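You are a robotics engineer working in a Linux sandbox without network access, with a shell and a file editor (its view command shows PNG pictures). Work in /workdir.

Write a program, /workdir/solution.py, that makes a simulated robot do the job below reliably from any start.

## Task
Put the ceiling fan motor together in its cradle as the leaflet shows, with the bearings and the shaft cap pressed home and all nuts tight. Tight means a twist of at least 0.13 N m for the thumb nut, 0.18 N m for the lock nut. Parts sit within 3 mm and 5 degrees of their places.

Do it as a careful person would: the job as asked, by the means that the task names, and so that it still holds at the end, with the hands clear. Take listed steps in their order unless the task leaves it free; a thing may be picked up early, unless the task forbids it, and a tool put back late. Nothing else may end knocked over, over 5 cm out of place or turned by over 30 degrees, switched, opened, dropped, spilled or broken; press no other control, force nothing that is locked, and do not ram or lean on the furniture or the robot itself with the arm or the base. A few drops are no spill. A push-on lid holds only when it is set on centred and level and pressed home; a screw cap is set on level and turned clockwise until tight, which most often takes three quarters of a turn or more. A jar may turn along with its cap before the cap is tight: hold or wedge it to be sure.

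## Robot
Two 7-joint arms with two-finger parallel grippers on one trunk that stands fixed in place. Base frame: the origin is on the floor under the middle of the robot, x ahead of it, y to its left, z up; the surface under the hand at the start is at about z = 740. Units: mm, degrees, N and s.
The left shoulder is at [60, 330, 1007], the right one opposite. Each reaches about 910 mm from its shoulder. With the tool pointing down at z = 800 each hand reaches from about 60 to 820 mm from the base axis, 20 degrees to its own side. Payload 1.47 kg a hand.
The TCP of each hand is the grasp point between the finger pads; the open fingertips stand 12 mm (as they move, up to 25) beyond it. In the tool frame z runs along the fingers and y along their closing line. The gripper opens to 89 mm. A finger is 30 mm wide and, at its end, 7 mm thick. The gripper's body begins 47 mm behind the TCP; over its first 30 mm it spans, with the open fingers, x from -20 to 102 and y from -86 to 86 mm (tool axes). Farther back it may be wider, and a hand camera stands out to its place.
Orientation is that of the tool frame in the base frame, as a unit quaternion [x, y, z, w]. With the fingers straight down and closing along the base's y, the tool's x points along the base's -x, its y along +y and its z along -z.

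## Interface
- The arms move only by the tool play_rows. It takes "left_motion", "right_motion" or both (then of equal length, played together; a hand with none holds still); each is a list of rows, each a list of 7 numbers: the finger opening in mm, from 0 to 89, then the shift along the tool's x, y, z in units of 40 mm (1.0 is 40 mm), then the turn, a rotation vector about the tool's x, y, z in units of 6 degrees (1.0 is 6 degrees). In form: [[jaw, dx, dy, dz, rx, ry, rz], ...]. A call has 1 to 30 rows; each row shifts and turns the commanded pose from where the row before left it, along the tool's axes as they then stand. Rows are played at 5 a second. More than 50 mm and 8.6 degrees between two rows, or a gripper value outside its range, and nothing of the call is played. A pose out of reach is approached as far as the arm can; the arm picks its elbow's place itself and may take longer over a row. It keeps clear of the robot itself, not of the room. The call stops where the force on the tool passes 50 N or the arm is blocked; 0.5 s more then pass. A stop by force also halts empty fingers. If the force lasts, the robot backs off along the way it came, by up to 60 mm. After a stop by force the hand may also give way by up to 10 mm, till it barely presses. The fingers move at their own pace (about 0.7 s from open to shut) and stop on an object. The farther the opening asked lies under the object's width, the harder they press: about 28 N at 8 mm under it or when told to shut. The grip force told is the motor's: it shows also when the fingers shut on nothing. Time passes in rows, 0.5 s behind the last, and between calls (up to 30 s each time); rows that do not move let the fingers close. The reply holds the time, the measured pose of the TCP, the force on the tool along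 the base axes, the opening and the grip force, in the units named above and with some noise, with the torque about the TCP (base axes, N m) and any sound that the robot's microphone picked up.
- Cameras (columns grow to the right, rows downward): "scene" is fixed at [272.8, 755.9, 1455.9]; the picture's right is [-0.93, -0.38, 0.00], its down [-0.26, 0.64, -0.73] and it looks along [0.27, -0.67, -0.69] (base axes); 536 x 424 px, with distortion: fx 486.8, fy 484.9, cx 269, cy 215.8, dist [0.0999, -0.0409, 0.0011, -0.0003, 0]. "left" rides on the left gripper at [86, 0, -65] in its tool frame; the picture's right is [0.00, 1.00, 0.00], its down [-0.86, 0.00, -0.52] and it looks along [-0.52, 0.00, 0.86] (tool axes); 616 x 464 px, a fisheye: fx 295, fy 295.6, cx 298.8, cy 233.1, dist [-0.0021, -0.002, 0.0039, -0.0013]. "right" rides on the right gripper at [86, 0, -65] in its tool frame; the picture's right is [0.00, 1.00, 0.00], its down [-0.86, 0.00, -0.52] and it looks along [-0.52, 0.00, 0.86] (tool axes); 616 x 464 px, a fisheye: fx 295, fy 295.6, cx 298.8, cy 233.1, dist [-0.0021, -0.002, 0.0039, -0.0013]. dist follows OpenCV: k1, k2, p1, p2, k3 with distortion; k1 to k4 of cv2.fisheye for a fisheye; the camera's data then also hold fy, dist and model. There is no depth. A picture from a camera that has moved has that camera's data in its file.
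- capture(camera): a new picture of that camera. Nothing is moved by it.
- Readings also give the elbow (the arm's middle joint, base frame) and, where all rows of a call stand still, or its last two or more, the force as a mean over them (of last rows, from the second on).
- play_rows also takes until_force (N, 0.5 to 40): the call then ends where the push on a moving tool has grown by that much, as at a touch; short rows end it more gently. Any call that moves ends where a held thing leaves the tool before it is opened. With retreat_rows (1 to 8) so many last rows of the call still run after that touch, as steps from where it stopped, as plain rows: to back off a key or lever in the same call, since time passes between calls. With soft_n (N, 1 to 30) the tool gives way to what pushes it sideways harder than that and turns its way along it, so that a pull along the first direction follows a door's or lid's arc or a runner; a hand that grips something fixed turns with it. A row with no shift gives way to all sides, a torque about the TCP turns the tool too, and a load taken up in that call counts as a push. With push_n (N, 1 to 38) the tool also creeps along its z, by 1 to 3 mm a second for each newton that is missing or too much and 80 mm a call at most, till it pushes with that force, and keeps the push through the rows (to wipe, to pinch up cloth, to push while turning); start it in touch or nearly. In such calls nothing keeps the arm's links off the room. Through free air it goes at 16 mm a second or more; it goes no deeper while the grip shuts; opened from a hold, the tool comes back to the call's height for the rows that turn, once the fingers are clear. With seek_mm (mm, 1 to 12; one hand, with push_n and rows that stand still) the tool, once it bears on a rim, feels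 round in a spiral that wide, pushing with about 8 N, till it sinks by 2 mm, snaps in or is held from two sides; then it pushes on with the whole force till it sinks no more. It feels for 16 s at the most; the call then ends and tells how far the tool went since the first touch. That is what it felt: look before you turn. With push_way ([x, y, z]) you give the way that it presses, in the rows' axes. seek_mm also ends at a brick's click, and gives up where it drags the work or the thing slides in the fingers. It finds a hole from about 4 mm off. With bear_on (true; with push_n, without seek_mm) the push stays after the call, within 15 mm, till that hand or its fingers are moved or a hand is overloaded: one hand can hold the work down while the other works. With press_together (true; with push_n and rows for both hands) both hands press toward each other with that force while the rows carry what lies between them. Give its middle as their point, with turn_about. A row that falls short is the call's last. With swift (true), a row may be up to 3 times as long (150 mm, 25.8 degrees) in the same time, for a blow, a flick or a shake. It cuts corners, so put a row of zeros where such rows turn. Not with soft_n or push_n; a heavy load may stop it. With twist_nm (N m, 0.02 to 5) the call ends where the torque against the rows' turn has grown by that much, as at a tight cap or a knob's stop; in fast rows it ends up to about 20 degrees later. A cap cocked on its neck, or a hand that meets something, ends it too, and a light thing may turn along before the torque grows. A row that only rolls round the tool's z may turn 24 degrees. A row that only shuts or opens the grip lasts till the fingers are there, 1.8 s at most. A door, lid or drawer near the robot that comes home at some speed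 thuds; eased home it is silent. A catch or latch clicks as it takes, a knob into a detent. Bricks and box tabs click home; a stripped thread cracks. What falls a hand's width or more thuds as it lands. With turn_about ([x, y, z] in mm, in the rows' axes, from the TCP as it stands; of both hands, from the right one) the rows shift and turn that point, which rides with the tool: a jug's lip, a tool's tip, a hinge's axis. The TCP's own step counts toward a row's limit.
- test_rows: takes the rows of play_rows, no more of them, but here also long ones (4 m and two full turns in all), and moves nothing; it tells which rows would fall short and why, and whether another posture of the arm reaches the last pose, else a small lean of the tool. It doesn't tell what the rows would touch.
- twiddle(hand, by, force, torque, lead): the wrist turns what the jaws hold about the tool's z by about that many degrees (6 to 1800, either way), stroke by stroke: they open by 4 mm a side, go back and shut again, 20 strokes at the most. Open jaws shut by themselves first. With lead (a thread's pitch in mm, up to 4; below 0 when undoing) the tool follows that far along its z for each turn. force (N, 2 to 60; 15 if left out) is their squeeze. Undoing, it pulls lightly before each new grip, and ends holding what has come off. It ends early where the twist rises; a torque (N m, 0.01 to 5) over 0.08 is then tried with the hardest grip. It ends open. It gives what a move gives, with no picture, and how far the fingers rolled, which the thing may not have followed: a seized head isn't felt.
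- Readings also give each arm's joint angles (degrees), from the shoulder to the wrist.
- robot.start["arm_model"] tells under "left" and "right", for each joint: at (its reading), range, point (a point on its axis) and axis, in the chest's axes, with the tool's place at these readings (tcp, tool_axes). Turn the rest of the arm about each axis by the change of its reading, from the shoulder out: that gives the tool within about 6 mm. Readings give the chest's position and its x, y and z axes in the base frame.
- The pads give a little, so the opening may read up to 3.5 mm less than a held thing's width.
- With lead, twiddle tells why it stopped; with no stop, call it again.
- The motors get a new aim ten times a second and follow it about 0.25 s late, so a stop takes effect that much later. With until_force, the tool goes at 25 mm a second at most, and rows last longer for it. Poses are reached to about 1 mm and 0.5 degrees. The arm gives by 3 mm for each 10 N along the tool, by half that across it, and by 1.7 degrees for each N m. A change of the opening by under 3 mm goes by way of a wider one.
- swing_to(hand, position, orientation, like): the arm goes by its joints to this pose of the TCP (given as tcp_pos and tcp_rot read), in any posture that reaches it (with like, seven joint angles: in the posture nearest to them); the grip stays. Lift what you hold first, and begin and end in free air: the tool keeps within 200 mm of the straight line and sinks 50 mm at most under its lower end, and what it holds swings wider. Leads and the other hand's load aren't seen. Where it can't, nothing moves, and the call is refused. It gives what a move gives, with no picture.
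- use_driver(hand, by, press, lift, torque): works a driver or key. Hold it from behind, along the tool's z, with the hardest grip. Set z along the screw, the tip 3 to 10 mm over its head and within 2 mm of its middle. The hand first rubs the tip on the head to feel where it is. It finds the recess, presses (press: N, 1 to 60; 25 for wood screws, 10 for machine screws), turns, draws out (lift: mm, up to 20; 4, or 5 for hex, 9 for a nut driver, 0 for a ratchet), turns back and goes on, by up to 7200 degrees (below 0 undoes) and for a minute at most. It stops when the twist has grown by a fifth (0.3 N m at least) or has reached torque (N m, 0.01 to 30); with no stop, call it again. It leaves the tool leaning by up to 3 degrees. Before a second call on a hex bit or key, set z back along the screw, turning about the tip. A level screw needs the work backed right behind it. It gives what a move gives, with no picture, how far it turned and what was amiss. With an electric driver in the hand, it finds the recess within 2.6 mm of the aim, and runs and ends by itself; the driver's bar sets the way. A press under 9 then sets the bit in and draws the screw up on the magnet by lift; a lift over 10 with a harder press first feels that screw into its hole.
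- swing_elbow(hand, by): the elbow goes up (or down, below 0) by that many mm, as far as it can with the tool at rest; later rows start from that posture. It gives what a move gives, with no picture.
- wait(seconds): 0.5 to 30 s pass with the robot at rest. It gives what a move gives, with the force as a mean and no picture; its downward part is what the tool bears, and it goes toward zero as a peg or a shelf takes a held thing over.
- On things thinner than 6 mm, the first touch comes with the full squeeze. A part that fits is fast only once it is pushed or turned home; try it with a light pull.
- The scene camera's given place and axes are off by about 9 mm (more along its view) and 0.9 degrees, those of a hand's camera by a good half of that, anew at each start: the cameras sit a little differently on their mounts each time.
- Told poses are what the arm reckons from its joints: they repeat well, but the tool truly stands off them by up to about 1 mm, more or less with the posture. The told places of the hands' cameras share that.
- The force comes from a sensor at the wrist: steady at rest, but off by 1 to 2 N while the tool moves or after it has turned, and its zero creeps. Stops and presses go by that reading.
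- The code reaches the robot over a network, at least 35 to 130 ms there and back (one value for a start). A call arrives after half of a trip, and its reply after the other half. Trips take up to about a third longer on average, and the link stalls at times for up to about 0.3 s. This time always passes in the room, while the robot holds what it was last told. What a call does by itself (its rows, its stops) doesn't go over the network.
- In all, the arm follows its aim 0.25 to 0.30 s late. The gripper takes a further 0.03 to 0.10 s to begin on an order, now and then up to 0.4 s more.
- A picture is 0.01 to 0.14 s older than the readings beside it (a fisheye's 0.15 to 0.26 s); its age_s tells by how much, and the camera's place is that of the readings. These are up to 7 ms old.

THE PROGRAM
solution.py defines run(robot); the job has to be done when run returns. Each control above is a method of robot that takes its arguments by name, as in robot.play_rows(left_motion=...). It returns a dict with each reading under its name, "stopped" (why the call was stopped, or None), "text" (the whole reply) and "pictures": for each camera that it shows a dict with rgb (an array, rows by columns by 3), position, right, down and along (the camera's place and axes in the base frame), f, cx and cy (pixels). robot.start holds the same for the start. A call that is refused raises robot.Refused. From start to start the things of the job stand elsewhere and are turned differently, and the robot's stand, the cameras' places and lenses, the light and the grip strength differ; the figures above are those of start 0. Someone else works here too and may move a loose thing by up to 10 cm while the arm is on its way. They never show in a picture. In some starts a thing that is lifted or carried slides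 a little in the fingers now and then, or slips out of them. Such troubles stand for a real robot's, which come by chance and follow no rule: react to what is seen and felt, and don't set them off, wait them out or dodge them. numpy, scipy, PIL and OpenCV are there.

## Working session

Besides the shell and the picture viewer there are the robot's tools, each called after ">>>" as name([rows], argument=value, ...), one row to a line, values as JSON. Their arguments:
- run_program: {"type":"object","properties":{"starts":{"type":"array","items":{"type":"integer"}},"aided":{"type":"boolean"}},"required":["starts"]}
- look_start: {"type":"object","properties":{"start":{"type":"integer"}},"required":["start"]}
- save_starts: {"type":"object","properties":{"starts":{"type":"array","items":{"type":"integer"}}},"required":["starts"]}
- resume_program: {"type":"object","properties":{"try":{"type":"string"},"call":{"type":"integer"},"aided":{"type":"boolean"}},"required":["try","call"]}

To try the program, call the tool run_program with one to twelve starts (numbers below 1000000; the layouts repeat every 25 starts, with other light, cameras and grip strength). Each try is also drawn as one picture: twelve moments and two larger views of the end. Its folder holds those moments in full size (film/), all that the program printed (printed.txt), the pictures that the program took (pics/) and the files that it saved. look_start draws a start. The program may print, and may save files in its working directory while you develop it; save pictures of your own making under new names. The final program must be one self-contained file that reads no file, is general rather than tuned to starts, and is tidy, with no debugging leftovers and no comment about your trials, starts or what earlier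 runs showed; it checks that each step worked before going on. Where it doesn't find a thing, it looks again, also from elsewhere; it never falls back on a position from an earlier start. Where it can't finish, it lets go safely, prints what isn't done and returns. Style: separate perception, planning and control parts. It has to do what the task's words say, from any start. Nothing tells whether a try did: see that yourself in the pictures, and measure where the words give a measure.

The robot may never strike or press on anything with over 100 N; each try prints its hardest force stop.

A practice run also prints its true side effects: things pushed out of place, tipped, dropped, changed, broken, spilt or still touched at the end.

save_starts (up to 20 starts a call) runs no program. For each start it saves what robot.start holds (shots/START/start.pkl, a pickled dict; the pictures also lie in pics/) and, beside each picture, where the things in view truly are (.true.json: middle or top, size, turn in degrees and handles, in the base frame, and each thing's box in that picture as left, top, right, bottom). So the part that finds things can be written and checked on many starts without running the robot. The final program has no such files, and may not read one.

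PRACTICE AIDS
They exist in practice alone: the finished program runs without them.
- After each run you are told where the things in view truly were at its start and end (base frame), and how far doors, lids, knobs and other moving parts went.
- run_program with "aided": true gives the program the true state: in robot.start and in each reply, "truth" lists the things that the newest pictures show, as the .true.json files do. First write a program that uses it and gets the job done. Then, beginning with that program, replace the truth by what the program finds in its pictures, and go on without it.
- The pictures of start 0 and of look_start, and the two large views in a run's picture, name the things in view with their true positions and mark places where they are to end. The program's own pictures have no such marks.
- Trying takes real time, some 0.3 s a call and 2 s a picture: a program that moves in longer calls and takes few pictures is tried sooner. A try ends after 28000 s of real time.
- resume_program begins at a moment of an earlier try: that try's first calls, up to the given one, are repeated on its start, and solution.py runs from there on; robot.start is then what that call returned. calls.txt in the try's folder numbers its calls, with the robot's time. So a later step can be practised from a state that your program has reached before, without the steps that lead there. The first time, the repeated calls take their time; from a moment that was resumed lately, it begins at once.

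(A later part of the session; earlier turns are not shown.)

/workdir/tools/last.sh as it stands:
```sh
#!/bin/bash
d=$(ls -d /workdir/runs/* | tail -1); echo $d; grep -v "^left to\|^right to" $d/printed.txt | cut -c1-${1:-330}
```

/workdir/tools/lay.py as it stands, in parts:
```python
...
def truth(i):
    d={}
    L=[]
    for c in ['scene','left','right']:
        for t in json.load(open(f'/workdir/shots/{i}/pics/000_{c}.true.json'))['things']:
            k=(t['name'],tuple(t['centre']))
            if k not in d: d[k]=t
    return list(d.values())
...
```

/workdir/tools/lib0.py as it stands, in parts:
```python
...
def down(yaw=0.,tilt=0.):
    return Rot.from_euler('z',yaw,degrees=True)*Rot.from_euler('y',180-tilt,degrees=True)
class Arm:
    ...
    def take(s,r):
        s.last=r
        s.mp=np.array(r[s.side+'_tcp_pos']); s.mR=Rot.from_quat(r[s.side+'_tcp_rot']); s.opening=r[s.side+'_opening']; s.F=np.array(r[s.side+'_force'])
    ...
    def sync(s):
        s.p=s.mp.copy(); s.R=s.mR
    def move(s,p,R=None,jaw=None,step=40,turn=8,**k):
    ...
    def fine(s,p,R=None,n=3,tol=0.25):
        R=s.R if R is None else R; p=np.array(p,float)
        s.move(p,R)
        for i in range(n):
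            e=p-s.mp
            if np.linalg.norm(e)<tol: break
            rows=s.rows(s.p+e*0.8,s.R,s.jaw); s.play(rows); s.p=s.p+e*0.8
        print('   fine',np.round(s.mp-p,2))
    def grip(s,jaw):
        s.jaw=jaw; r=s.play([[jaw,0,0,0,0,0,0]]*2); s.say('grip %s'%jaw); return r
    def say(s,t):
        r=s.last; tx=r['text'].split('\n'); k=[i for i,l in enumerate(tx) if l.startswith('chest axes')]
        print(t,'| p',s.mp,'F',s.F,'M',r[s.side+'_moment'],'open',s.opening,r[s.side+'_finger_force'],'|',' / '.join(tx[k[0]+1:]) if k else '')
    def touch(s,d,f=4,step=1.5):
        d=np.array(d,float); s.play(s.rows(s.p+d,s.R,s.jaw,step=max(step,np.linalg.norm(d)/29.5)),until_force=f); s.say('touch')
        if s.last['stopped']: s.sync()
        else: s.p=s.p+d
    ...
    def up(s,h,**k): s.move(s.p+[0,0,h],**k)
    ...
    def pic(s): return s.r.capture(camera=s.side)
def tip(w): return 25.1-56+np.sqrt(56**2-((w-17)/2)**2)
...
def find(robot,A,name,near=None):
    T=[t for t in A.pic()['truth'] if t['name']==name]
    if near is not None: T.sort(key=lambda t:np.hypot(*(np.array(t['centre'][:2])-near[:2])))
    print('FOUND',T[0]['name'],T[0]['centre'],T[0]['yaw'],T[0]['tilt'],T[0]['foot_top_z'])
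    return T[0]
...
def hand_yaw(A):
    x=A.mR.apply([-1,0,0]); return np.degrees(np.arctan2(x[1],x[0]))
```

```bash
cd /workdir; tools/last.sh 260 | head -16
```

```text
/workdir/runs/014_start0
turned | p [544.7 135.3 825.3] F [-2.1 -1.1  0.1] M [0.01, 0.07, -0.23] open 19.2 27.9 | 
stroke 0 yaw 160.5 t 306.6 | p [544.5 135.5 824.9] F [-1.7 -3.2 -1.9] M [0.0, -0.09, 0.0] open 19.2 27.8 | 
stroke 1 yaw 159.9 t 312.2 | p [544.7 135.5 825.3] F [ 2.  -3.  -0.2] M [0.05, -0.08, 0.01] open 19.9 28.6 | 
stroke 2 yaw 159.9 t 317.6 | p [544.7 135.8 825.3] F [ 2.5 -2.4 -0.1] M [-0.05, 0.02, 0.01] open 19.2 27.9 | 
stroke 3 yaw 159.7 t 322.9 | p [545.6 135.7 825.4] F [ 3.1 -2.5 -0.2] M [0.02, -0.12, 0.0] open 19.9 27.6 | 
stroke 4 yaw 159.8 t 328.5 | p [545.4 135.6 825.3] F [ 3.7 -2.   0.1] M [-0.04, -0.18, 0.02] open 19.2 27.7 | 
stroke 5 yaw 159.9 t 334.2 | p [545.4 135.9 825.7] F [ 1.3 -2.1 -0.3] M [-0.05, -0.15, 0.01] open 19.9 28.2 | 
stroke 6 yaw 159.6 t 339.8 | p [545.6 135.7 825.7] F [ 1.6 -1.   0.4] M [-0.04, -0.09, -0.01] open 19.7 27.4 | 
stroke 7 yaw 159.6 t 345.5 | p [545.5 135.7 825.4] F [ 1.4 -1.8  0.3] M [-0.01, -0.13, 0.01] open 19.7 27.7 | 
stroke 8 yaw 159.7 t 350.8 | p [545.6 135.7 825.6] F [ 2.3 -1.7 -0.2] M [0.06, -0.17, 0.0] open 19.7 27.5 | 
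stroke 9 yaw 159.5 t 356.4 | p [544.6 136.  825.4] F [ 2.2 -2.4  0.3] M [0.0, -0.18, 0.01] open 19.2 27.8 | 
stroke 10 yaw 159.9 t 362.5 | p [545.5 135.7 825.2] F [ 2.2 -1.7  0.6] M [0.02, -0.09, 0.01] open 19.9 27.8 | 
stroke 11 yaw 159.6 t 368.1 | p [545.7 135.7 825.4] F [ 4.5 -1.8  0.2] M [0.07, -0.15, 0.0] open 19.2 28.0 | 
stroke 12 yaw 159.6 t 374.2 | p [545.4 135.8 825.1] F [ 2.2 -2.4 -0.2] M [0.07, -0.15, 0.01] open 19.9 27.4 | 
stroke 13 yaw -120.0 t 378.9 | p [545.3 136.4 825.9] F [-0.1 -0.7  0.2] M [0.05, 0.0, -0.08] open 19.2 28.3 | stopped in row 7 (left hand): the torque grew by the amount asked; the commanded pose is now the measured one
```

```bash
cd /workdir; ls; ls tools runs; cat tools/lib0.py
```

```text
pics
runs
shots
solution.py
start0
tools
view
runs:
003_start6
004_start0
005_start0
006_start0
007_start0
008_start0
009_start0
010_start0
011_start0
012_start0
013_start0
014_start0

tools:
circ.py
geo.py
last.sh
lay.py
lib0.py
mont.py
import numpy as np, cv2
from scipy.spatial.transform import Rotation as Rot
def down(yaw=0.,tilt=0.):
    return Rot.from_euler('z',yaw,degrees=True)*Rot.from_euler('y',180-tilt,degrees=True)
class Arm:
    def __init__(s,robot,side):
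        s.r=robot; s.side=side; s.take(robot.start); s.p=s.mp.copy(); s.R=s.mR; s.jaw=min(89,s.opening)
    def take(s,r):
        s.last=r
        s.mp=np.array(r[s.side+'_tcp_pos']); s.mR=Rot.from_quat(r[s.side+'_tcp_rot']); s.opening=r[s.side+'_opening']; s.F=np.array(r[s.side+'_force'])
    def rows(s,p,R,jaw,step=40,turn=8):
        p=np.array(p,float); dr=(s.R.inv()*R).as_rotvec()
        n=max(1,int(np.ceil(max(np.linalg.norm(p-s.p)/step,np.degrees(np.linalg.norm(dr))/turn))))
        out=[]
        for i in range(n):
            Ri=s.R*Rot.from_rotvec(dr*i/n)
            out.append([jaw,*(Ri.inv().apply((p-s.p)/n)/40),*(np.degrees(dr)/n/6)])
        return [[float(v) for v in r] for r in out]
    def play(s,rows,**k):
        r=s.r.play_rows(**{s.side+'_motion':rows},**k); s.take(r); return r
    def sync(s):
        s.p=s.mp.copy(); s.R=s.mR
    def move(s,p,R=None,jaw=None,step=40,turn=8,**k):
        R=s.R if R is None else R; s.jaw=s.jaw if jaw is None else jaw
        rows=s.rows(p,R,s.jaw,step,turn)
        for i in range(0,len(rows),30):
            r=s.play(rows[i:i+30],**k)
            if r['stopped']: break
        s.p=np.array(p,float); s.R=R
        print(s.side,'to',np.round(p,1),'err',np.round(s.mp-s.p,1),'rot',np.round(np.degrees((s.mR*R.inv()).as_rotvec()),1),'F',s.F,'open',s.opening,r['stopped'] or '')
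        if r['stopped'] or np.linalg.norm(s.mp-s.p)>4 or (s.mR*R.inv()).magnitude()>0.03:
            print('   SHORT:',r['text'].split('\n')[-1][:400]); s.sync()
        return r
    def fine(s,p,R=None,n=3,tol=0.25):
        R=s.R if R is None else R; p=np.array(p,float)
        s.move(p,R)
        for i in range(n):
            e=p-s.mp
            if np.linalg.norm(e)<tol: break
            rows=s.rows(s.p+e*0.8,s.R,s.jaw); s.play(rows); s.p=s.p+e*0.8
        print('   fine',np.round(s.mp-p,2))
    def grip(s,jaw):
        s.jaw=jaw; r=s.play([[jaw,0,0,0,0,0,0]]*2); s.say('grip %s'%jaw); return r
    def say(s,t):
        r=s.last; tx=r['text'].split('\n'); k=[i for i,l in enumerate(tx) if l.startswith('chest axes')]
        print(t,'| p',s.mp,'F',s.F,'M',r[s.side+'_moment'],'open',s.opening,r[s.side+'_finger_force'],'|',' / '.join(tx[k[0]+1:]) if k else '')
    def touch(s,d,f=4,step=1.5):
        d=np.array(d,float); s.play(s.rows(s.p+d,s.R,s.jaw,step=max(step,np.linalg.norm(d)/29.5)),until_force=f); s.say('touch')
        if s.last['stopped']: s.sync()
        else: s.p=s.p+d
    def push(s,f,n=8,**k):
        s.play([[s.jaw,0,0,0,0,0,0]]*n,push_n=f,push_way=[float(v) for v in s.R.inv().apply([0,0,-1])],**k); s.say('push %s %s'%(f,k)); s.sync(); s.loaded=True
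    def up(s,h,**k): s.move(s.p+[0,0,h],**k)
    def relax(s):
        for i in range(8):
            if s.F[2]<3: break
            s.play(s.rows(s.p+[0,0,s.F[2]*0.3],s.R,s.jaw))
        s.sync(); s.say('relaxed %d'%i)
    def pic(s): return s.r.capture(camera=s.side)
def tip(w): return 25.1-56+np.sqrt(56**2-((w-17)/2)**2)
def truth(robot,*names):
    T={}
    for c in ('scene','left','right'):
        for t in robot.capture(camera=c).get('truth',[]): T[t['name'],tuple(t['centre'])]=t
    for t in T.values():
        if t['name'] in names: print('TRUE',t['name'],t['centre'],t['yaw'],t['tilt'],t['foot_top_z'])
    return list(T.values())
def find(robot,A,name,near=None):
    T=[t for t in A.pic()['truth'] if t['name']==name]
    if near is not None: T.sort(key=lambda t:np.hypot(*(np.array(t['centre'][:2])-near[:2])))
    print('FOUND',T[0]['name'],T[0]['centre'],T[0]['yaw'],T[0]['tilt'],T[0]['foot_top_z'])
    return T[0]
def corner(xy,z,R,w,d=3):
    """TCP pose so that the low finger corner is at height z, d short of the axis xy"""
    x=R.apply([1,0,0]); h=np.array([x[0],x[1],0]); h/=np.linalg.norm(h)
    return np.array([xy[0],xy[1],z])-d*h-R.apply([-15,0,tip(w)])
def wait(robot,A,t=0.5,s='wait'):
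    A.take(robot.wait(seconds=t)); A.say(s)
def swivel(A,C,angs,**k):
    rows=[]; p,R=A.p,A.R; c=np.array([*C,0.])
    for a in angs:
        Q=Rot.from_euler('z',a,degrees=True); p2=c+Q.apply(p-c); R2=Q*R
        rows.append([float(v) for v in [A.jaw,*(R.inv().apply(p2-p)/40),*((R.inv()*R2).as_rotvec(degrees=True)/6)]]); p,R=p2,R2
    A.play(rows,**k); A.say('swivel'); A.sync()
def way(A): return [float(v) for v in A.R.inv().apply([0,0,-1])]
def hand_yaw(A):
    x=A.mR.apply([-1,0,0]); return np.degrees(np.arctan2(x[1],x[0]))
```

```bash
cd /workdir; cat tools/geo.py tools/circ.py tools/mont.py tools/lay.py tools/last.sh; diff tools/lib0.py solution.py
```

```text
import numpy as np, cv2, json
from scipy.spatial.transform import Rotation as Rot
class Cam:
    def __init__(s,p):
        s.p=np.array(p['position'],float); s.R=np.array([p['right'],p['down'],p['along']],float)
        s.K=np.array([[p['f'],0,p['cx']],[0,p.get('fy',p['f']),p['cy']],[0,0,1.]]); s.d=np.array(p['dist'],float); s.fish=p['model']=='fisheye'
    def proj(s,X):
        X=np.asarray(X,float); sh=X.shape[:-1]; c=(X.reshape(-1,3)-s.p)@s.R.T
        if s.fish:
            r=np.hypot(c[:,0],c[:,1])+1e-9; t=np.arctan2(r,c[:,2]); k=s.d
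            td=t*(1+k[0]*t**2+k[1]*t**4+k[2]*t**6+k[3]*t**8); u=c[:,:2]*(td/r)[:,None]
            return (u*[s.K[0,0],s.K[1,1]]+s.K[:2,2]).reshape(*sh,2)
        return cv2.projectPoints(c,np.zeros(3),np.zeros(3),s.K,s.d)[0].reshape(*sh,2)
    def ray(s,uv):
        uv=np.asarray(uv,float).reshape(-1,1,2)
        n=(cv2.fisheye.undistortPoints(uv,s.K,s.d) if s.fish else cv2.undistortPoints(uv,s.K,s.d)).reshape(-1,2)
        d=np.c_[n,np.ones(len(n))]@s.R
        return d/np.linalg.norm(d,axis=1)[:,None]
    def onz(s,uv,z):
        d=s.ray(uv); return s.p+d*((z-s.p[2])/d[:,2])[:,None]
def load(f):
    return cv2.imread(f+'.png'),Cam(json.load(open(f+'.json')))
import copy
def corrected(c,x):
    """x: translation (mm) and rotation (deg) in the camera's own axes"""
    c2=copy.copy(c); c2.p=c.p+np.asarray(x[:3])@c.R; c2.R=Rot.from_rotvec(np.radians(x[3:6])).as_matrix().T@c.R
    return c2
def sift_cal(files,verbose=True):
    from scipy.optimize import least_squares
    S=cv2.SIFT_create(contrastThreshold=0.01); D=[]
    for f in files:
        im,c=load(f); g=cv2.cvtColor(im,cv2.COLOR_BGR2GRAY); g=cv2.resize(g,None,fx=2,fy=2,interpolation=cv2.INTER_CUBIC)
        k,d=S.detectAndCompute(g,None); uv=(np.array([p.pt for p in k])+0.5)/2-0.5
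        ok=(np.hypot(uv[:,0]-c.K[0,2],uv[:,1]-c.K[1,2])<290)
        D.append((c,c.ray(uv[ok])@c.R.T,d[ok]))
    M=[]; bf=cv2.BFMatcher()
    def res(x,M):
        cs=[corrected(d[0],x) for d in D]; out=[]
        for i,j,a,b in M:
            ra=a@cs[i].R; rb=b@cs[j].R; t=cs[j].p-cs[i].p; t=t/np.linalg.norm(t)
            na=np.cross(t,ra); nb=np.cross(t,rb)
            out.append(295*np.sum(na*rb,1)/np.sqrt(np.sum(na**2,1)+np.sum(nb**2,1)))
        return out
    for i in range(len(D)):
        for j in range(i+1,len(D)):
            if np.linalg.norm(D[i][0].p-D[j][0].p)<15: continue
            m=[a for a,b in bf.knnMatch(D[i][2],D[j][2],k=2) if a.distance<0.7*b.distance]
            if len(m)<8: continue
            a=D[i][1][[q.queryIdx for q in m]]; b=D[j][1][[q.trainIdx for q in m]]
            r=res(np.zeros(6),[(i,j,a,b)])[0]; ok=abs(r)<14
            if ok.sum()>5: M.append((i,j,a[ok],b[ok]))
    x=np.zeros(6)
    for sc in (4,2,0.7,0.4):
        x=least_squares(lambda x:np.concatenate(res(x,M)),x,loss='cauchy',f_scale=sc).x
    r=np.concatenate(res(x,M))
    if verbose: print(np.round(x,2),len(r),np.median(abs(r)))
    return x
def section(im,c,xy,r,z0,z1,s=6,grid=10):
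    d=np.array([xy[0]-c.p[0],xy[1]-c.p[1],0]); d/=np.linalg.norm(d); u=np.array([d[1],-d[0],0])
    a=np.arange(-r,r,1/s); z=np.arange(z1,z0,-1/s)
    P=np.array([xy[0],xy[1],0])+a[None,:,None]*u+z[:,None,None]*np.array([0,0,1.])
    m=c.proj(P).astype(np.float32); o=cv2.remap(im,m[...,0],m[...,1],cv2.INTER_CUBIC)
    o=np.clip(255*(o/255.)**0.75,0,255).astype(np.uint8); o2=o.copy()
    for zz in range(int(np.ceil(z0/grid))*grid,int(z1),grid):
        y=int(round((z1-zz)*s)); cv2.line(o2,(0,y),(o.shape[1],y),(0,255,255),1); cv2.putText(o,str(zz),(0,y-2),0,0.4,(0,255,255),1); cv2.putText(o2,str(zz),(0,y-2),0,0.4,(0,255,255),1)
    for aa in range(-int(r//grid)*grid,int(r)+1,grid):
        x=int(round((aa+r)*s)); cv2.line(o2,(x,0),(x,o.shape[0]),(0,255,255),1)
    return cv2.addWeighted(o,0.75,o2,0.25,0)
def ortho(im,c,xy,z,r,s=4):
    a=np.arange(-r,r,1/s)
    P=np.stack(np.broadcast_arrays(xy[0]-a[:,None],xy[1]-a[None,:],z),-1)
    m=c.proj(P).astype(np.float32); return cv2.remap(im,m[...,0],m[...,1],cv2.INTER_CUBIC)
from geo import *
from scipy.optimize import least_squares
from scipy.ndimage import map_coordinates
def prep(im): return cv2.GaussianBlur(np.sqrt(im.astype(np.float32)+8),(0,0),0.8)
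def pts(c,r,z,a): return np.c_[c[0]+r*np.cos(a),c[1]+r*np.sin(a),np.full(len(a),z)]
def edges(g,cam,c,r,z,L,n=90,arc=None):
    a=np.linspace(0,2*np.pi,n,endpoint=False)
    if arc:
        b=np.arctan2(cam.p[1]-c[1],cam.p[0]-c[0]); k=np.cos(a-b); a=a[k>0.0] if arc=='near' else a[k<0.0]
    p=cam.proj(pts(c,r,z,a)); t=cam.proj(pts(c,r,z,a+0.01))-p; t/=np.linalg.norm(t,axis=1)[:,None]; nn=np.c_[t[:,1],-t[:,0]]
    s=np.arange(-L-0.5,L+0.51,0.25); q=(p[:,None]+s[None,:,None]*nn[:,None]).astype(np.float32)
    v=cv2.remap(g,q[...,0],q[...,1],cv2.INTER_CUBIC); d=np.linalg.norm(v[:,4:]-v[:,:-4],axis=2); s=s[2:-2]
    i=d.argmax(1); ok=(i>0)&(i<len(s)-1)&(d.max(1)>0.12)&(p[:,0]>3)&(p[:,0]<612)&(p[:,1]>3)&(p[:,1]<460)
    return a[ok],(p+s[i][:,None]*nn)[ok],nn[ok],np.minimum(d.max(1)[ok],0.6)/0.6
def fit(files,objs,x0,fitx=True,Ls=(3,2,1.5,1.5),draw=None):
    """objs: list of dict(c=[x,y],circ=[[r,z,arc,fixz]],views=[idx])"""
    V=[load(f) for f in files]; G=[prep(v[0]) for v in V]; x=np.array(x0,float)
    def pack(): return np.r_[x,np.concatenate([np.r_[o['c'],np.array([k[:2] for k in o['circ']]).ravel()] for o in objs])]
    def unpack(p):
        i=6; out=[]
        for o in objs:
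            n=len(o['circ']); out.append((p[i:i+2],p[i+2:i+2+2*n].reshape(n,2))); i+=2+2*n
        return p[:6],out
    p=pack(); p0=p.copy(); W=np.full(len(p),0.02); W[:6]=0.02 if fitx else 1000
    i=6
    for o in objs:
        i+=2
        for k in o['circ']:
            if len(k)>3: W[i+1]=1000
            i+=2
    for L in Ls:
        x,O=unpack(p); M=[]
        for j,o in enumerate(objs):
            for v in o['views']:
                for k in range(len(o['circ'])):
                    M.append((j,v,k,*edges(G[v],corrected(V[v][1],x),O[j][0],*O[j][1][k],L,arc=o['circ'][k][2])))
        def res(p,split=False):
            x,O=unpack(p); cs=[corrected(v[1],x) for v in V]
            r=[w*np.sum((cs[v].proj(pts(O[j][0],*O[j][1][k],a))-q)*nn,1) for j,v,k,a,q,nn,w in M]
            return r if split else np.concatenate(r+[(p-p0)*W])
        p=least_squares(res,p,loss='cauchy',f_scale=0.4).x
    x,O=unpack(p); print('x',np.round(x,2)); r=res(p,True)
    for j,o in enumerate(objs):
        print(o['name'],np.round(O[j][0],2))
        for k,cz in enumerate(O[j][1]):
            e=np.concatenate([ri for ri,m in zip(r,M) if m[0]==j and m[2]==k]); print('   r %.2f z %.2f  n %d med %.2f'%(*cz,len(e),np.median(abs(e))))
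    ims=[]
    for j,o in enumerate(objs):
        for v in o['views'][:draw or 0]:
            cam=corrected(V[v][1],x); a=np.linspace(0,6.283,40); P=[cam.proj(pts(O[j][0],*cz,a)) for cz in O[j][1]]
            A=np.vstack(P); m=(A.min(0)+A.max(0))/2; h=(A.max(0)-A.min(0)).max()*0.6+12; s=230/h
            T=np.array([[s,0,230-s*m[0]],[0,s,230-s*m[1]]]); im=cv2.warpAffine(V[v][0],T,(460,460),flags=cv2.INTER_CUBIC)
            im=np.clip(255*(im/255.)**0.75,0,255).astype(np.uint8)
            for q in A: cv2.circle(im,tuple(np.int32((T@np.r_[q,1])*16)),14,(0,255,0),-1,cv2.LINE_AA,4)
            ims.append(im)
    return x,O,ims
import cv2,numpy as np,sys
def mont(ims,cols,out='/workdir/view/a.png',size=None):
    if size: ims=[cv2.resize(i,size,interpolation=cv2.INTER_CUBIC) for i in ims]
    h=max(i.shape[0] for i in ims); w=max(i.shape[1] for i in ims)
    ims=[cv2.copyMakeBorder(i,0,h-i.shape[0],0,w-i.shape[1],cv2.BORDER_CONSTANT) for i in ims]
    while len(ims)%cols: ims.append(np.zeros_like(ims[0]))
    cv2.imwrite(out,np.vstack([np.hstack(ims[r:r+cols]) for r in range(0,len(ims),cols)]))
def lab(im,t):
    im=np.ascontiguousarray(im); cv2.putText(im,str(t),(4,16),0,0.55,(0,255,255),1); return im
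if __name__=='__main__':
    import glob
    fs=sorted(glob.glob(sys.argv[1]))
    if len(sys.argv)>3: fs=eval('fs['+sys.argv[3]+']')
    mont([lab(cv2.imread(f),f.split('/')[-1]) for f in fs],int(sys.argv[2]))
import json,glob,pickle
import numpy as np
def truth(i):
    d={}
    L=[]
    for c in ['scene','left','right']:
        for t in json.load(open(f'/workdir/shots/{i}/pics/000_{c}.true.json'))['things']:
            k=(t['name'],tuple(t['centre']))
            if k not in d: d[k]=t
    return list(d.values())
if __name__=='__main__':
  for i in range(25):
    s=pickle.load(open(f'/workdir/shots/{i}/start.pkl','rb'))
    print(i,s['left_tcp_pos'],s['right_tcp_pos'],s['chest position'],s['pictures']['scene']['position'])
    print('   '+'; '.join(f"{t['name'][:9]} {t['centre'][0]:.0f},{t['centre'][1]:.0f},{t['foot_top_z'][0]:.0f} y{t['yaw']:.0f}"+(f" T{t['tilt']}" if t['tilt'] else '') for t in truth(i)))
#!/bin/bash
d=$(ls -d /workdir/runs/* | tail -1); echo $d; grep -v "^left to\|^right to" $d/printed.txt | cut -c1-${1:-330}
87a88,100
> def tw(robot,L,S,name,**k):
>     L.take(robot.twiddle(hand=L.side,**k)); L.say('tw %s'%k); L.sync(); L.jaw=L.opening; print(L.last['time'],hand_yaw(L)); find(robot,L,name,S)
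> def run(robot):
>     L=Arm(robot,'left'); Rr=Arm(robot,'right'); L.jaw=0
>     C=np.array([582.7,70.]); S=np.array([545,135])
>     L.move(L.p,down(320)); L.say('turned')
>     for i in range(20):
>         r=L.play([[0,0,0,0,0,0,0]]+[[0,0,0,0.8*20/360/40,0,0,20/6]]*8,twist_nm=0.08); L.say('stroke %d yaw %.1f t %.1f'%(i,hand_yaw(L),r['time']))
>         if r['stopped']: break
>         L.play([[27,0,0,0,0,0,0]]+[[27,0,0,0,0,0,-20/6]]*8)
>     wait(robot,L); find(robot,L,'thumb nut',S)
>     for i in range(6):
>         L.play([[0,0,0,0,0,0,3/6]]*3+[[0,0,0,0,0,0,0]]*3); L.say('more %.1f'%hand_yaw(L)); t=find(robot,L,'thumb nut',S)
```

View /workdir/start0/pics/000_scene.png

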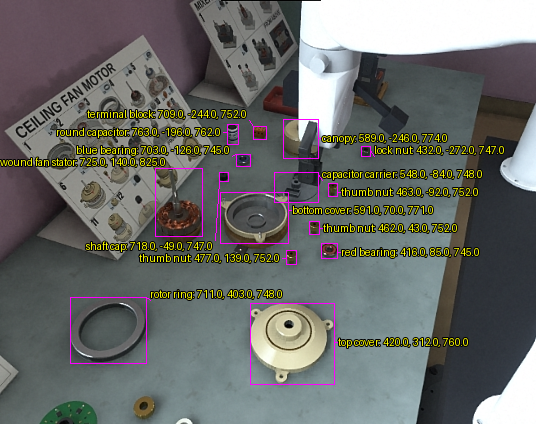

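```bash
cd /workdir; tail -5 runs/014_start0/calls.txt | cut -c1-200; tools/last.sh 250 | tail -22; python3 -c "
import sys; sys.path.insert(0,'tools')
from lay import *
for t in truth(0): print(t)
" | cut -c1-330
```

```text
271 387.7 s capture
272 389.6 s play_rows
273 389.6 s capture
274 391.5 s play_rows
275 391.6 s capture
stroke 6 yaw 159.6 t 339.8 | p [545.6 135.7 825.7] F [ 1.6 -1.   0.4] M [-0.04, -0.09, -0.01] open 19.7 27.4 | 
stroke 7 yaw 159.6 t 345.5 | p [545.5 135.7 825.4] F [ 1.4 -1.8  0.3] M [-0.01, -0.13, 0.01] open 19.7 27.7 | 
stroke 8 yaw 159.7 t 350.8 | p [545.6 135.7 825.6] F [ 2.3 -1.7 -0.2] M [0.06, -0.17, 0.0] open 19.7 27.5 | 
stroke 9 yaw 159.5 t 356.4 | p [544.6 136.  825.4] F [ 2.2 -2.4  0.3] M [0.0, -0.18, 0.01] open 19.2 27.8 | 
stroke 10 yaw 159.9 t 362.5 | p [545.5 135.7 825.2] F [ 2.2 -1.7  0.6] M [0.02, -0.09, 0.01] open 19.9 27.8 | 
stroke 11 yaw 159.6 t 368.1 | p [545.7 135.7 825.4] F [ 4.5 -1.8  0.2] M [0.07, -0.15, 0.0] open 19.2 28.0 | 
stroke 12 yaw 159.6 t 374.2 | p [545.4 135.8 825.1] F [ 2.2 -2.4 -0.2] M [0.07, -0.15, 0.01] open 19.9 27.4 | 
stroke 13 yaw -120.0 t 378.9 | p [545.3 136.4 825.9] F [-0.1 -0.7  0.2] M [0.05, 0.0, -0.08] open 19.2 28.3 | stopped in row 7 (left hand): the torque grew by the amount asked; the commanded pose is now the measured one
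wait | p [545.3 136.4 825.9] F [-0.4 -0.4  0.3] M [0.04, -0.01, 0.0] open 19.2 27.6 | 
FOUND thumb nut [545.0, 135.0, 795.0] -119.0 0 [783.0, 808.0]
more -129.2 | p [545.4 136.3 825.9] F [-0.2 -0.6  0.3] M [0.05, -0.04, 0.04] open 19.2 28.3 | 
FOUND thumb nut [545.0, 135.0, 795.0] -128.0 0 [783.0, 808.0]
more -138.1 | p [545.5 136.3 825.9] F [ 0.  -0.6  0.3] M [0.04, -0.04, 0.07] open 19.2 27.6 | 
FOUND thumb nut [545.0, 135.0, 795.0] -137.0 0 [783.0, 808.0]
more -147.0 | p [545.6 136.3 825.9] F [-0.2 -0.4 -0.1] M [0.04, -0.07, 0.1] open 19.2 28.0 | 
FOUND thumb nut [545.0, 135.0, 795.0] -144.0 0 [783.0, 808.0]
more -156.1 | p [545.6 136.1 825.8] F [ 2.4 -0.5  0.2] M [0.08, -0.05, 0.13] open 19.7 28.0 | 
FOUND thumb nut [545.0, 135.0, 795.0] -150.0 0 [783.0, 808.0]
more -164.9 | p [545.2 136.  825.8] F [ 0.  -0.6  0.4] M [0.03, -0.03, 0.08] open 19.9 28.0 | 
FOUND thumb nut [545.0, 135.0, 795.0] -151.0 0 [783.0, 808.0]
more -173.8 | p [545.2 135.9 825.8] F [ 0.3 -0.2  0.2] M [0.02, -0.01, 0.05] open 19.9 27.4 | 
FOUND thumb nut [545.0, 135.0, 795.0] -151.0 0 [783.0, 808.0]
{'name': 'rotor ring', 'centre': [711.0, 403.0, 748.0], 'size': [120.0, 120.0, 16.0], 'yaw': -102.0, 'tilt': 0, 'foot_top_z': [740.0, 756.0], 'box': [70, 297, 146, 363]}
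{'name': 'wound fan stator', 'centre': [725.0, 140.0, 825.0], 'size': [92.0, 92.0, 150.0], 'yaw': -90.0, 'tilt': 0, 'foot_top_z': [750.0, 900.0], 'box': [155, 168, 202, 236]}
{'name': 'top cover', 'centre': [420.0, 312.0, 760.0], 'size': [146.0, 148.0, 40.0], 'yaw': 12.0, 'tilt': 0, 'foot_top_z': [740.0, 780.0], 'box': [250, 303, 334, 384]}
{'name': 'capacitor carrier', 'centre': [548.0, -84.0, 748.0], 'size': [104.0, 104.0, 16.0], 'yaw': -87.0, 'tilt': 0, 'foot_top_z': [740.0, 756.0], 'box': [274, 172, 318, 202]}
{'name': 'round capacitor', 'centre': [763.0, -196.0, 762.0], 'size': [27.0, 27.0, 45.0], 'yaw': -70.0, 'tilt': 0, 'foot_top_z': [740.0, 785.0], 'box': [227, 124, 238, 144]}
{'name': 'terminal block', 'centre': [709.0, -244.0, 752.0], 'size': [16.0, 30.0, 24.0], 'yaw': 94.0, 'tilt': 0, 'foot_top_z': [740.0, 764.0], 'box': [253, 126, 266, 139]}
{'name': 'canopy', 'centre': [589.0, -246.0, 774.0], 'size': [103.0, 101.0, 69.0], 'yaw': -95.0, 'tilt': 0, 'foot_top_z': [740.0, 809.0], 'box': [283, 119, 318, 158]}
{'name': 'thumb nut', 'centre': [462.0, 43.0, 752.0], 'size': [20.0, 19.0, 25.0], 'yaw': 96.0, 'tilt': 0, 'foot_top_z': [740.0, 765.0], 'box': [309, 221, 319, 234]}
{'name': 'thumb nut', 'centre': [477.0, 139.0, 752.0], 'size': [20.0, 19.0, 25.0], 'yaw': 152.0, 'tilt': 0, 'foot_top_z': [740.0, 765.0], 'box': [286, 250, 296, 264]}
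{'name': 'thumb nut', 'centre': [463.0, -92.0, 752.0], 'size': [20.0, 19.0, 25.0], 'yaw': 140.0, 'tilt': 0, 'foot_top_z': [740.0, 765.0], 'box': [328, 183, 337, 196]}
{'name': 'red bearing', 'centre': [416.0, 85.0, 745.0], 'size': [32.0, 32.0, 10.0], 'yaw': -180.0, 'tilt': 0, 'foot_top_z': [740.0, 750.0], 'box': [321, 243, 337, 258]}
{'name': 'blue bearing', 'centre': [703.0, -126.0, 745.0], 'size': [35.0, 35.0, 11.0], 'yaw': 5.0, 'tilt': 0, 'foot_top_z': [740.0, 751.0], 'box': [236, 154, 250, 166]}
{'name': 'lock nut', 'centre': [432.0, -272.0, 747.0], 'size': [24.0, 23.0, 14.0], 'yaw': -127.0, 'tilt': 0, 'foot_top_z': [740.0, 754.0], 'box': [361, 146, 370, 156]}
{'name': 'shaft cap', 'centre': [718.0, -49.0, 747.0], 'size': [20.0, 20.0, 14.0], 'yaw': -34.0, 'tilt': 0, 'foot_top_z': [740.0, 754.0], 'box': [219, 172, 228, 181]}
{'name': 'bottom cover', 'centre': [591.0, 70.0, 771.0], 'size': [147.0, 148.0, 46.0], 'yaw': -90.0, 'tilt': 0, 'foot_top_z': [748.0, 794.0], 'box': [220, 192, 288, 243]}
{'name': 'black knob nut', 'centre': [502.0, -520.0, 858.0], 'size': [25.0, 24.0, 20.0], 'yaw': -90.0, 'tilt': 0, 'foot_top_z': [848.0, 868.0]}
```

```bash
cd /workdir; python3 tools/lay.py | grep -o "capacitor [-0-9,]* y[-0-9]*" | tr '\n' ';'; echo; python3 tools/lay.py | grep -o "terminal  [-0-9,]* y[-0-9]*" | tr '\n' ';'
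cat tools/lib0.py > solution.py; cat >> solution.py <<'EOF'
def tw(robot,L,S,name,**k):
    L.take(robot.twiddle(hand=L.side,**k)); L.say('tw %s'%k); L.sync(); L.jaw=L.opening; print(L.last['time'],hand_yaw(L)); find(robot,L,name,S)
def run(robot):
    L=Arm(robot,'left'); R=Arm(robot,'right'); L.jaw=0
    C=np.array([582.3,70.]); S=np.array([545,135])
    L.grip(27); L.move(L.p,down(280))
    tw(robot,L,S,'thumb nut',by=90,torque=0.18,lead=0.8)
    L.grip(35); L.up(130); L.move([420,330,1000],down(180))
    R.move([500,-150,950],down(-60),jaw=45)
    t=find(robot,R,'capacitor carrier'); c=t['centre']
    R.move([c[0],c[1],830],down(t['yaw'])); R.pic()
    R.fine([c[0],c[1],746+tip(23)]); R.grip(0); R.pic()
    R.up(40); R.pic(); R.up(160); R.move([C[0],C[1],915+6+tip(23)],down(-90)); R.fine(R.p); R.pic(); robot.capture(camera='scene')
    R.touch([0,0,-25],3); R.pic(); find(robot,R,'capacitor carrier')
    R.touch([0,0,-35],4); R.pic(); find(robot,R,'capacitor carrier')
    R.touch([0,0,-35],4); R.pic(); find(robot,R,'capacitor carrier')
EOF
```

```text
capacitor 548,-84,740 y-87;capacitor 592,-156,740 y-83;capacitor 662,-292,740 y-176;capacitor 587,-210,740 y-90;capacitor 633,-235,740 y163;capacitor 578,-184,740 y-81;capacitor 570,-85,740 y-87;capacitor 563,-132,740 y136;capacitor 679,-38,740 y-80;capacitor 670,-154,740 y-148;capacitor 554,-121,740 y-79;capacitor 579,-188,740 y-96;capacitor 498,-185,740 y32;capacitor 544,-100,740 y60;capacitor 613,-65,740 y-146;capacitor 690,-74,740 y177;capacitor 399,46,740 y9;capacitor 594,-49,740 y-36;capacitor 373,-75,740 y-6;capacitor 383,-323,740 y-152;capacitor 606,-138,740 y-93;capacitor 602,-84,740 y-11;capacitor 460,-211,740 y80;capacitor 600,-117,740 y-89;capacitor 425,28,740 y-139;
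terminal  709,-244,740 y94;terminal  458,-125,740 y-113;terminal  518,-295,740 y-94;terminal  480,-160,740 y58;terminal  356,-91,740 y-112;terminal  483,-12,740 y66;terminal  713,27,740 y55;terminal  738,108,740 y151;terminal  447,167,740 y-31;terminal  392,-82,740 y89;terminal  618,-260,740 y85;terminal  499,-365,740 y135;terminal  759,59,740 y31;terminal  703,-83,740 y-64;terminal  401,-36,740 y88;terminal  439,-107,740 y-89;terminal  669,-58,740 y145;terminal  338,-48,740 y28;terminal  725,-75,740 y-91;terminal  438,-34,740 y-173;terminal  370,-96,740 y167;terminal  358,78,740 y-9;terminal  633,-178,740 y120;terminal  403,-239,740 y165;terminal  723,-143,740 y-150;
```

>>> resume_program(try="014_start0", call=275, aided=true)

```text
start 0: the program ran to its end; ended at 440 s after 36 calls; force stops 0; side effects: fan carrier is still touched; picture: runs/015_start0/film.png
truly, at the start (base frame, mm): rotor ring middle [711.0, 403.0, 748.0], turned -102.0 degrees; wound fan stator middle [725.0, 140.0, 825.0], turned -90.0 degrees; top cover middle [420.0, 312.0, 760.0], turned 12.0 degrees; capacitor carrier middle [548.0, -84.0, 748.0], turned -87.0 degrees; round capacitor middle [763.0, -196.0, 762.0], turned -70.0 degrees; terminal block middle [709.0, -244.0, 752.0], turned 94.0 degrees; canopy middle [589.0, -246.0, 774.0], turned -95.0 degrees; thumb nut middle [462.0, 43.0, 752.0], turned 96.0 degrees; thumb nut middle [477.0, 139.0, 752.0], turned 152.0 degrees; thumb nut middle [463.0, -92.0, 752.0], turned 140.0 degrees; red bearing middle [416.0, 85.0, 745.0], turned -180.0 degrees; blue bearing middle [703.0, -126.0, 745.0], turned 5.0 degrees; lock nut middle [432.0, -272.0, 747.0], turned -127.0 degrees; shaft cap middle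 [718.0, -49.0, 747.0], turned -34.0 degrees; bottom cover middle [591.0, 70.0, 771.0], turned -90.0 degrees; black knob nut middle [502.0, -520.0, 858.0], turned -90.0 degrees
truly, at the end (base frame, mm): wound fan stator middle [582.0, 71.0, 829.0], turned -89.0 degrees; top cover middle [577.0, 78.0, 798.0], turned 29.0 degrees; capacitor carrier middle [577.0, 41.0, 910.0], turned -90.0 degrees; round capacitor middle [763.0, -196.0, 762.0], turned -70.0 degrees; terminal block middle [709.0, -244.0, 752.0], turned 94.0 degrees; canopy middle [589.0, -246.0, 774.0], turned -95.0 degrees; thumb nut middle [462.0, 43.0, 752.0], turned 96.0 degrees; thumb nut middle [545.0, 135.0, 795.0], turned -151.0 degrees; lock nut middle [432.0, -272.0, 747.0], turned -127.0 degrees; shaft cap middle [718.0, -49.0, 747.0], turned -34.0 degrees; bottom cover middle [591.0, 70.0, 771.0], turned -90.0 degrees; wooden stator ring middle [724.0, 140.0, 750.0], turned -90.0 degrees; nylon spacer middle [507.0, 505.0, 746.0], turned -90.0 degrees; leaflet middle [892.0, 57.0, 873.0], turned -89.0 degrees; ring nut middle [577.0, 500.0, 747.0], turned -90.0 degrees; driver board middle [667.0, 565.0, 747.0], turned -90.0 degrees
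 {'by': 90, 'torque': 0.18, 'lead': 0.8} | p [545.  136.6 826. ] F [ 0.5 -0.5  0.2] M [0.05, 0.08, 0.0] open 29.3 0.0 | fingers rolled: 1.0 / strokes: 2 / stopped: the twist at the wrist rose to the torque asked for
407.1 -81.97305042229686
FOUND thumb nut [545.0, 135.0, 795.0] -151.0 0 [783.0, 808.0]
grip 35 | p [545.  136.6 826. ] F [ 0.6 -0.5  0.2] M [0.06, 0.09, 0.0] open 35.3 0.0 | 
left to [545.  136.6 956. ] err [-0.5  0.6  0. ] rot [0. 0. 0.] F [ 0.1 -0.3 -0.1] open 35.3 
left to [ 420  330 1000] err [-0.1  0.7 -0.3] rot [-0. -0.  0.] F [-0.2 -0.5  0. ] open 35.3 
right to [ 500 -150  950] err [ 0.1  0.5 -0.1] rot [ 0.   0.  -0.1] F [-0.5  0.4  0.2] open 45.1 
FOUND capacitor carrier [548.0, -84.0, 748.0] -87.0 0 [740.0, 756.0]
right to [548. -84. 830.] err [-0.6 -1.3  0.4] rot [-0.2 -0.1  0.2] F [-0.5  0.   0. ] open 45.1 
right to [548. -84. 771.] err [-0.3 -0.8  0.9] rot [-0.3 -0.   0.2] F [0.  0.2 0.1] open 45.1 
   fine [-0.5   0.    1.08]
grip 0 | p [547.4 -83.8 771.2] F [-0.4  0.2  0.5] M [-0.06, -0.04, 0.02] open 20.9 28.2 | 
right to [548.2 -83.5 811.5] err [-1.  -1.1 -0.1] rot [0.2 0.1 0.1] F [-0.5 -0.2  0. ] open 20.9 
right to [548.2 -83.5 971.5] err [-0.6 -0.3 -0.2] rot [0.2 0.2 0.2] F [-0.5  0.1 -0.6] open 20.9 
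right to [582.3  70.  946. ] err [ -6.7 -29.9   3.8] rot [ 0.  -0.2  0.4] F [-0.3  0.2 -0.7] open 20.9 
   SHORT: chest axes: [[1.0, 0.0, 0.0], [0.0, 1.0, 0.0], [0.0, 0.0, 1.0]]
right to [575.6  40.1 949.8] err [0.  0.1 0.3] rot [-0.  -0.   0.1] F [-0.4  0.3 -0.5] open 20.9 
   fine [0.  0.2 0.2]
touch | p [575.7  40.2 934.9] F [0.1 0.1 0. ] M [-0.01, 0.01, 0.0] open 20.9 27.6 | stopped in row 13 (right hand): the force on the tool changed by as much as was asked; the commanded pose now lies on the row's line, as far along as the tool got
FOUND capacitor carrier [576.0, 41.0, 912.0] -90.0 1 [903.0, 920.0]
touch | p [576.2  40.4 934.1] F [-0.1 -0.4 -0.3] M [0.05, -0.03, 0.0] open 20.9 28.3 | stopped in row 4 (right hand): the force on the tool changed by as much as was asked; the commanded pose now lies on the row's line, as far along as the tool got
FOUND capacitor carrier [577.0, 41.0, 911.0] -90.0 3 [900.0, 922.0]
touch | p [576.   40.5 932.9] F [-0.1  0.  -0.5] M [0.0, -0.01, 0.0] open 20.9 28.6 | stopped in row 5 (right hand): the force on the tool changed by as much as was asked; the commanded pose now lies on the row's line, as far along as the tool got
FOUND capacitor carrier [577.0, 41.0, 910.0] -90.0 7 [896.0, 924.0]
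```

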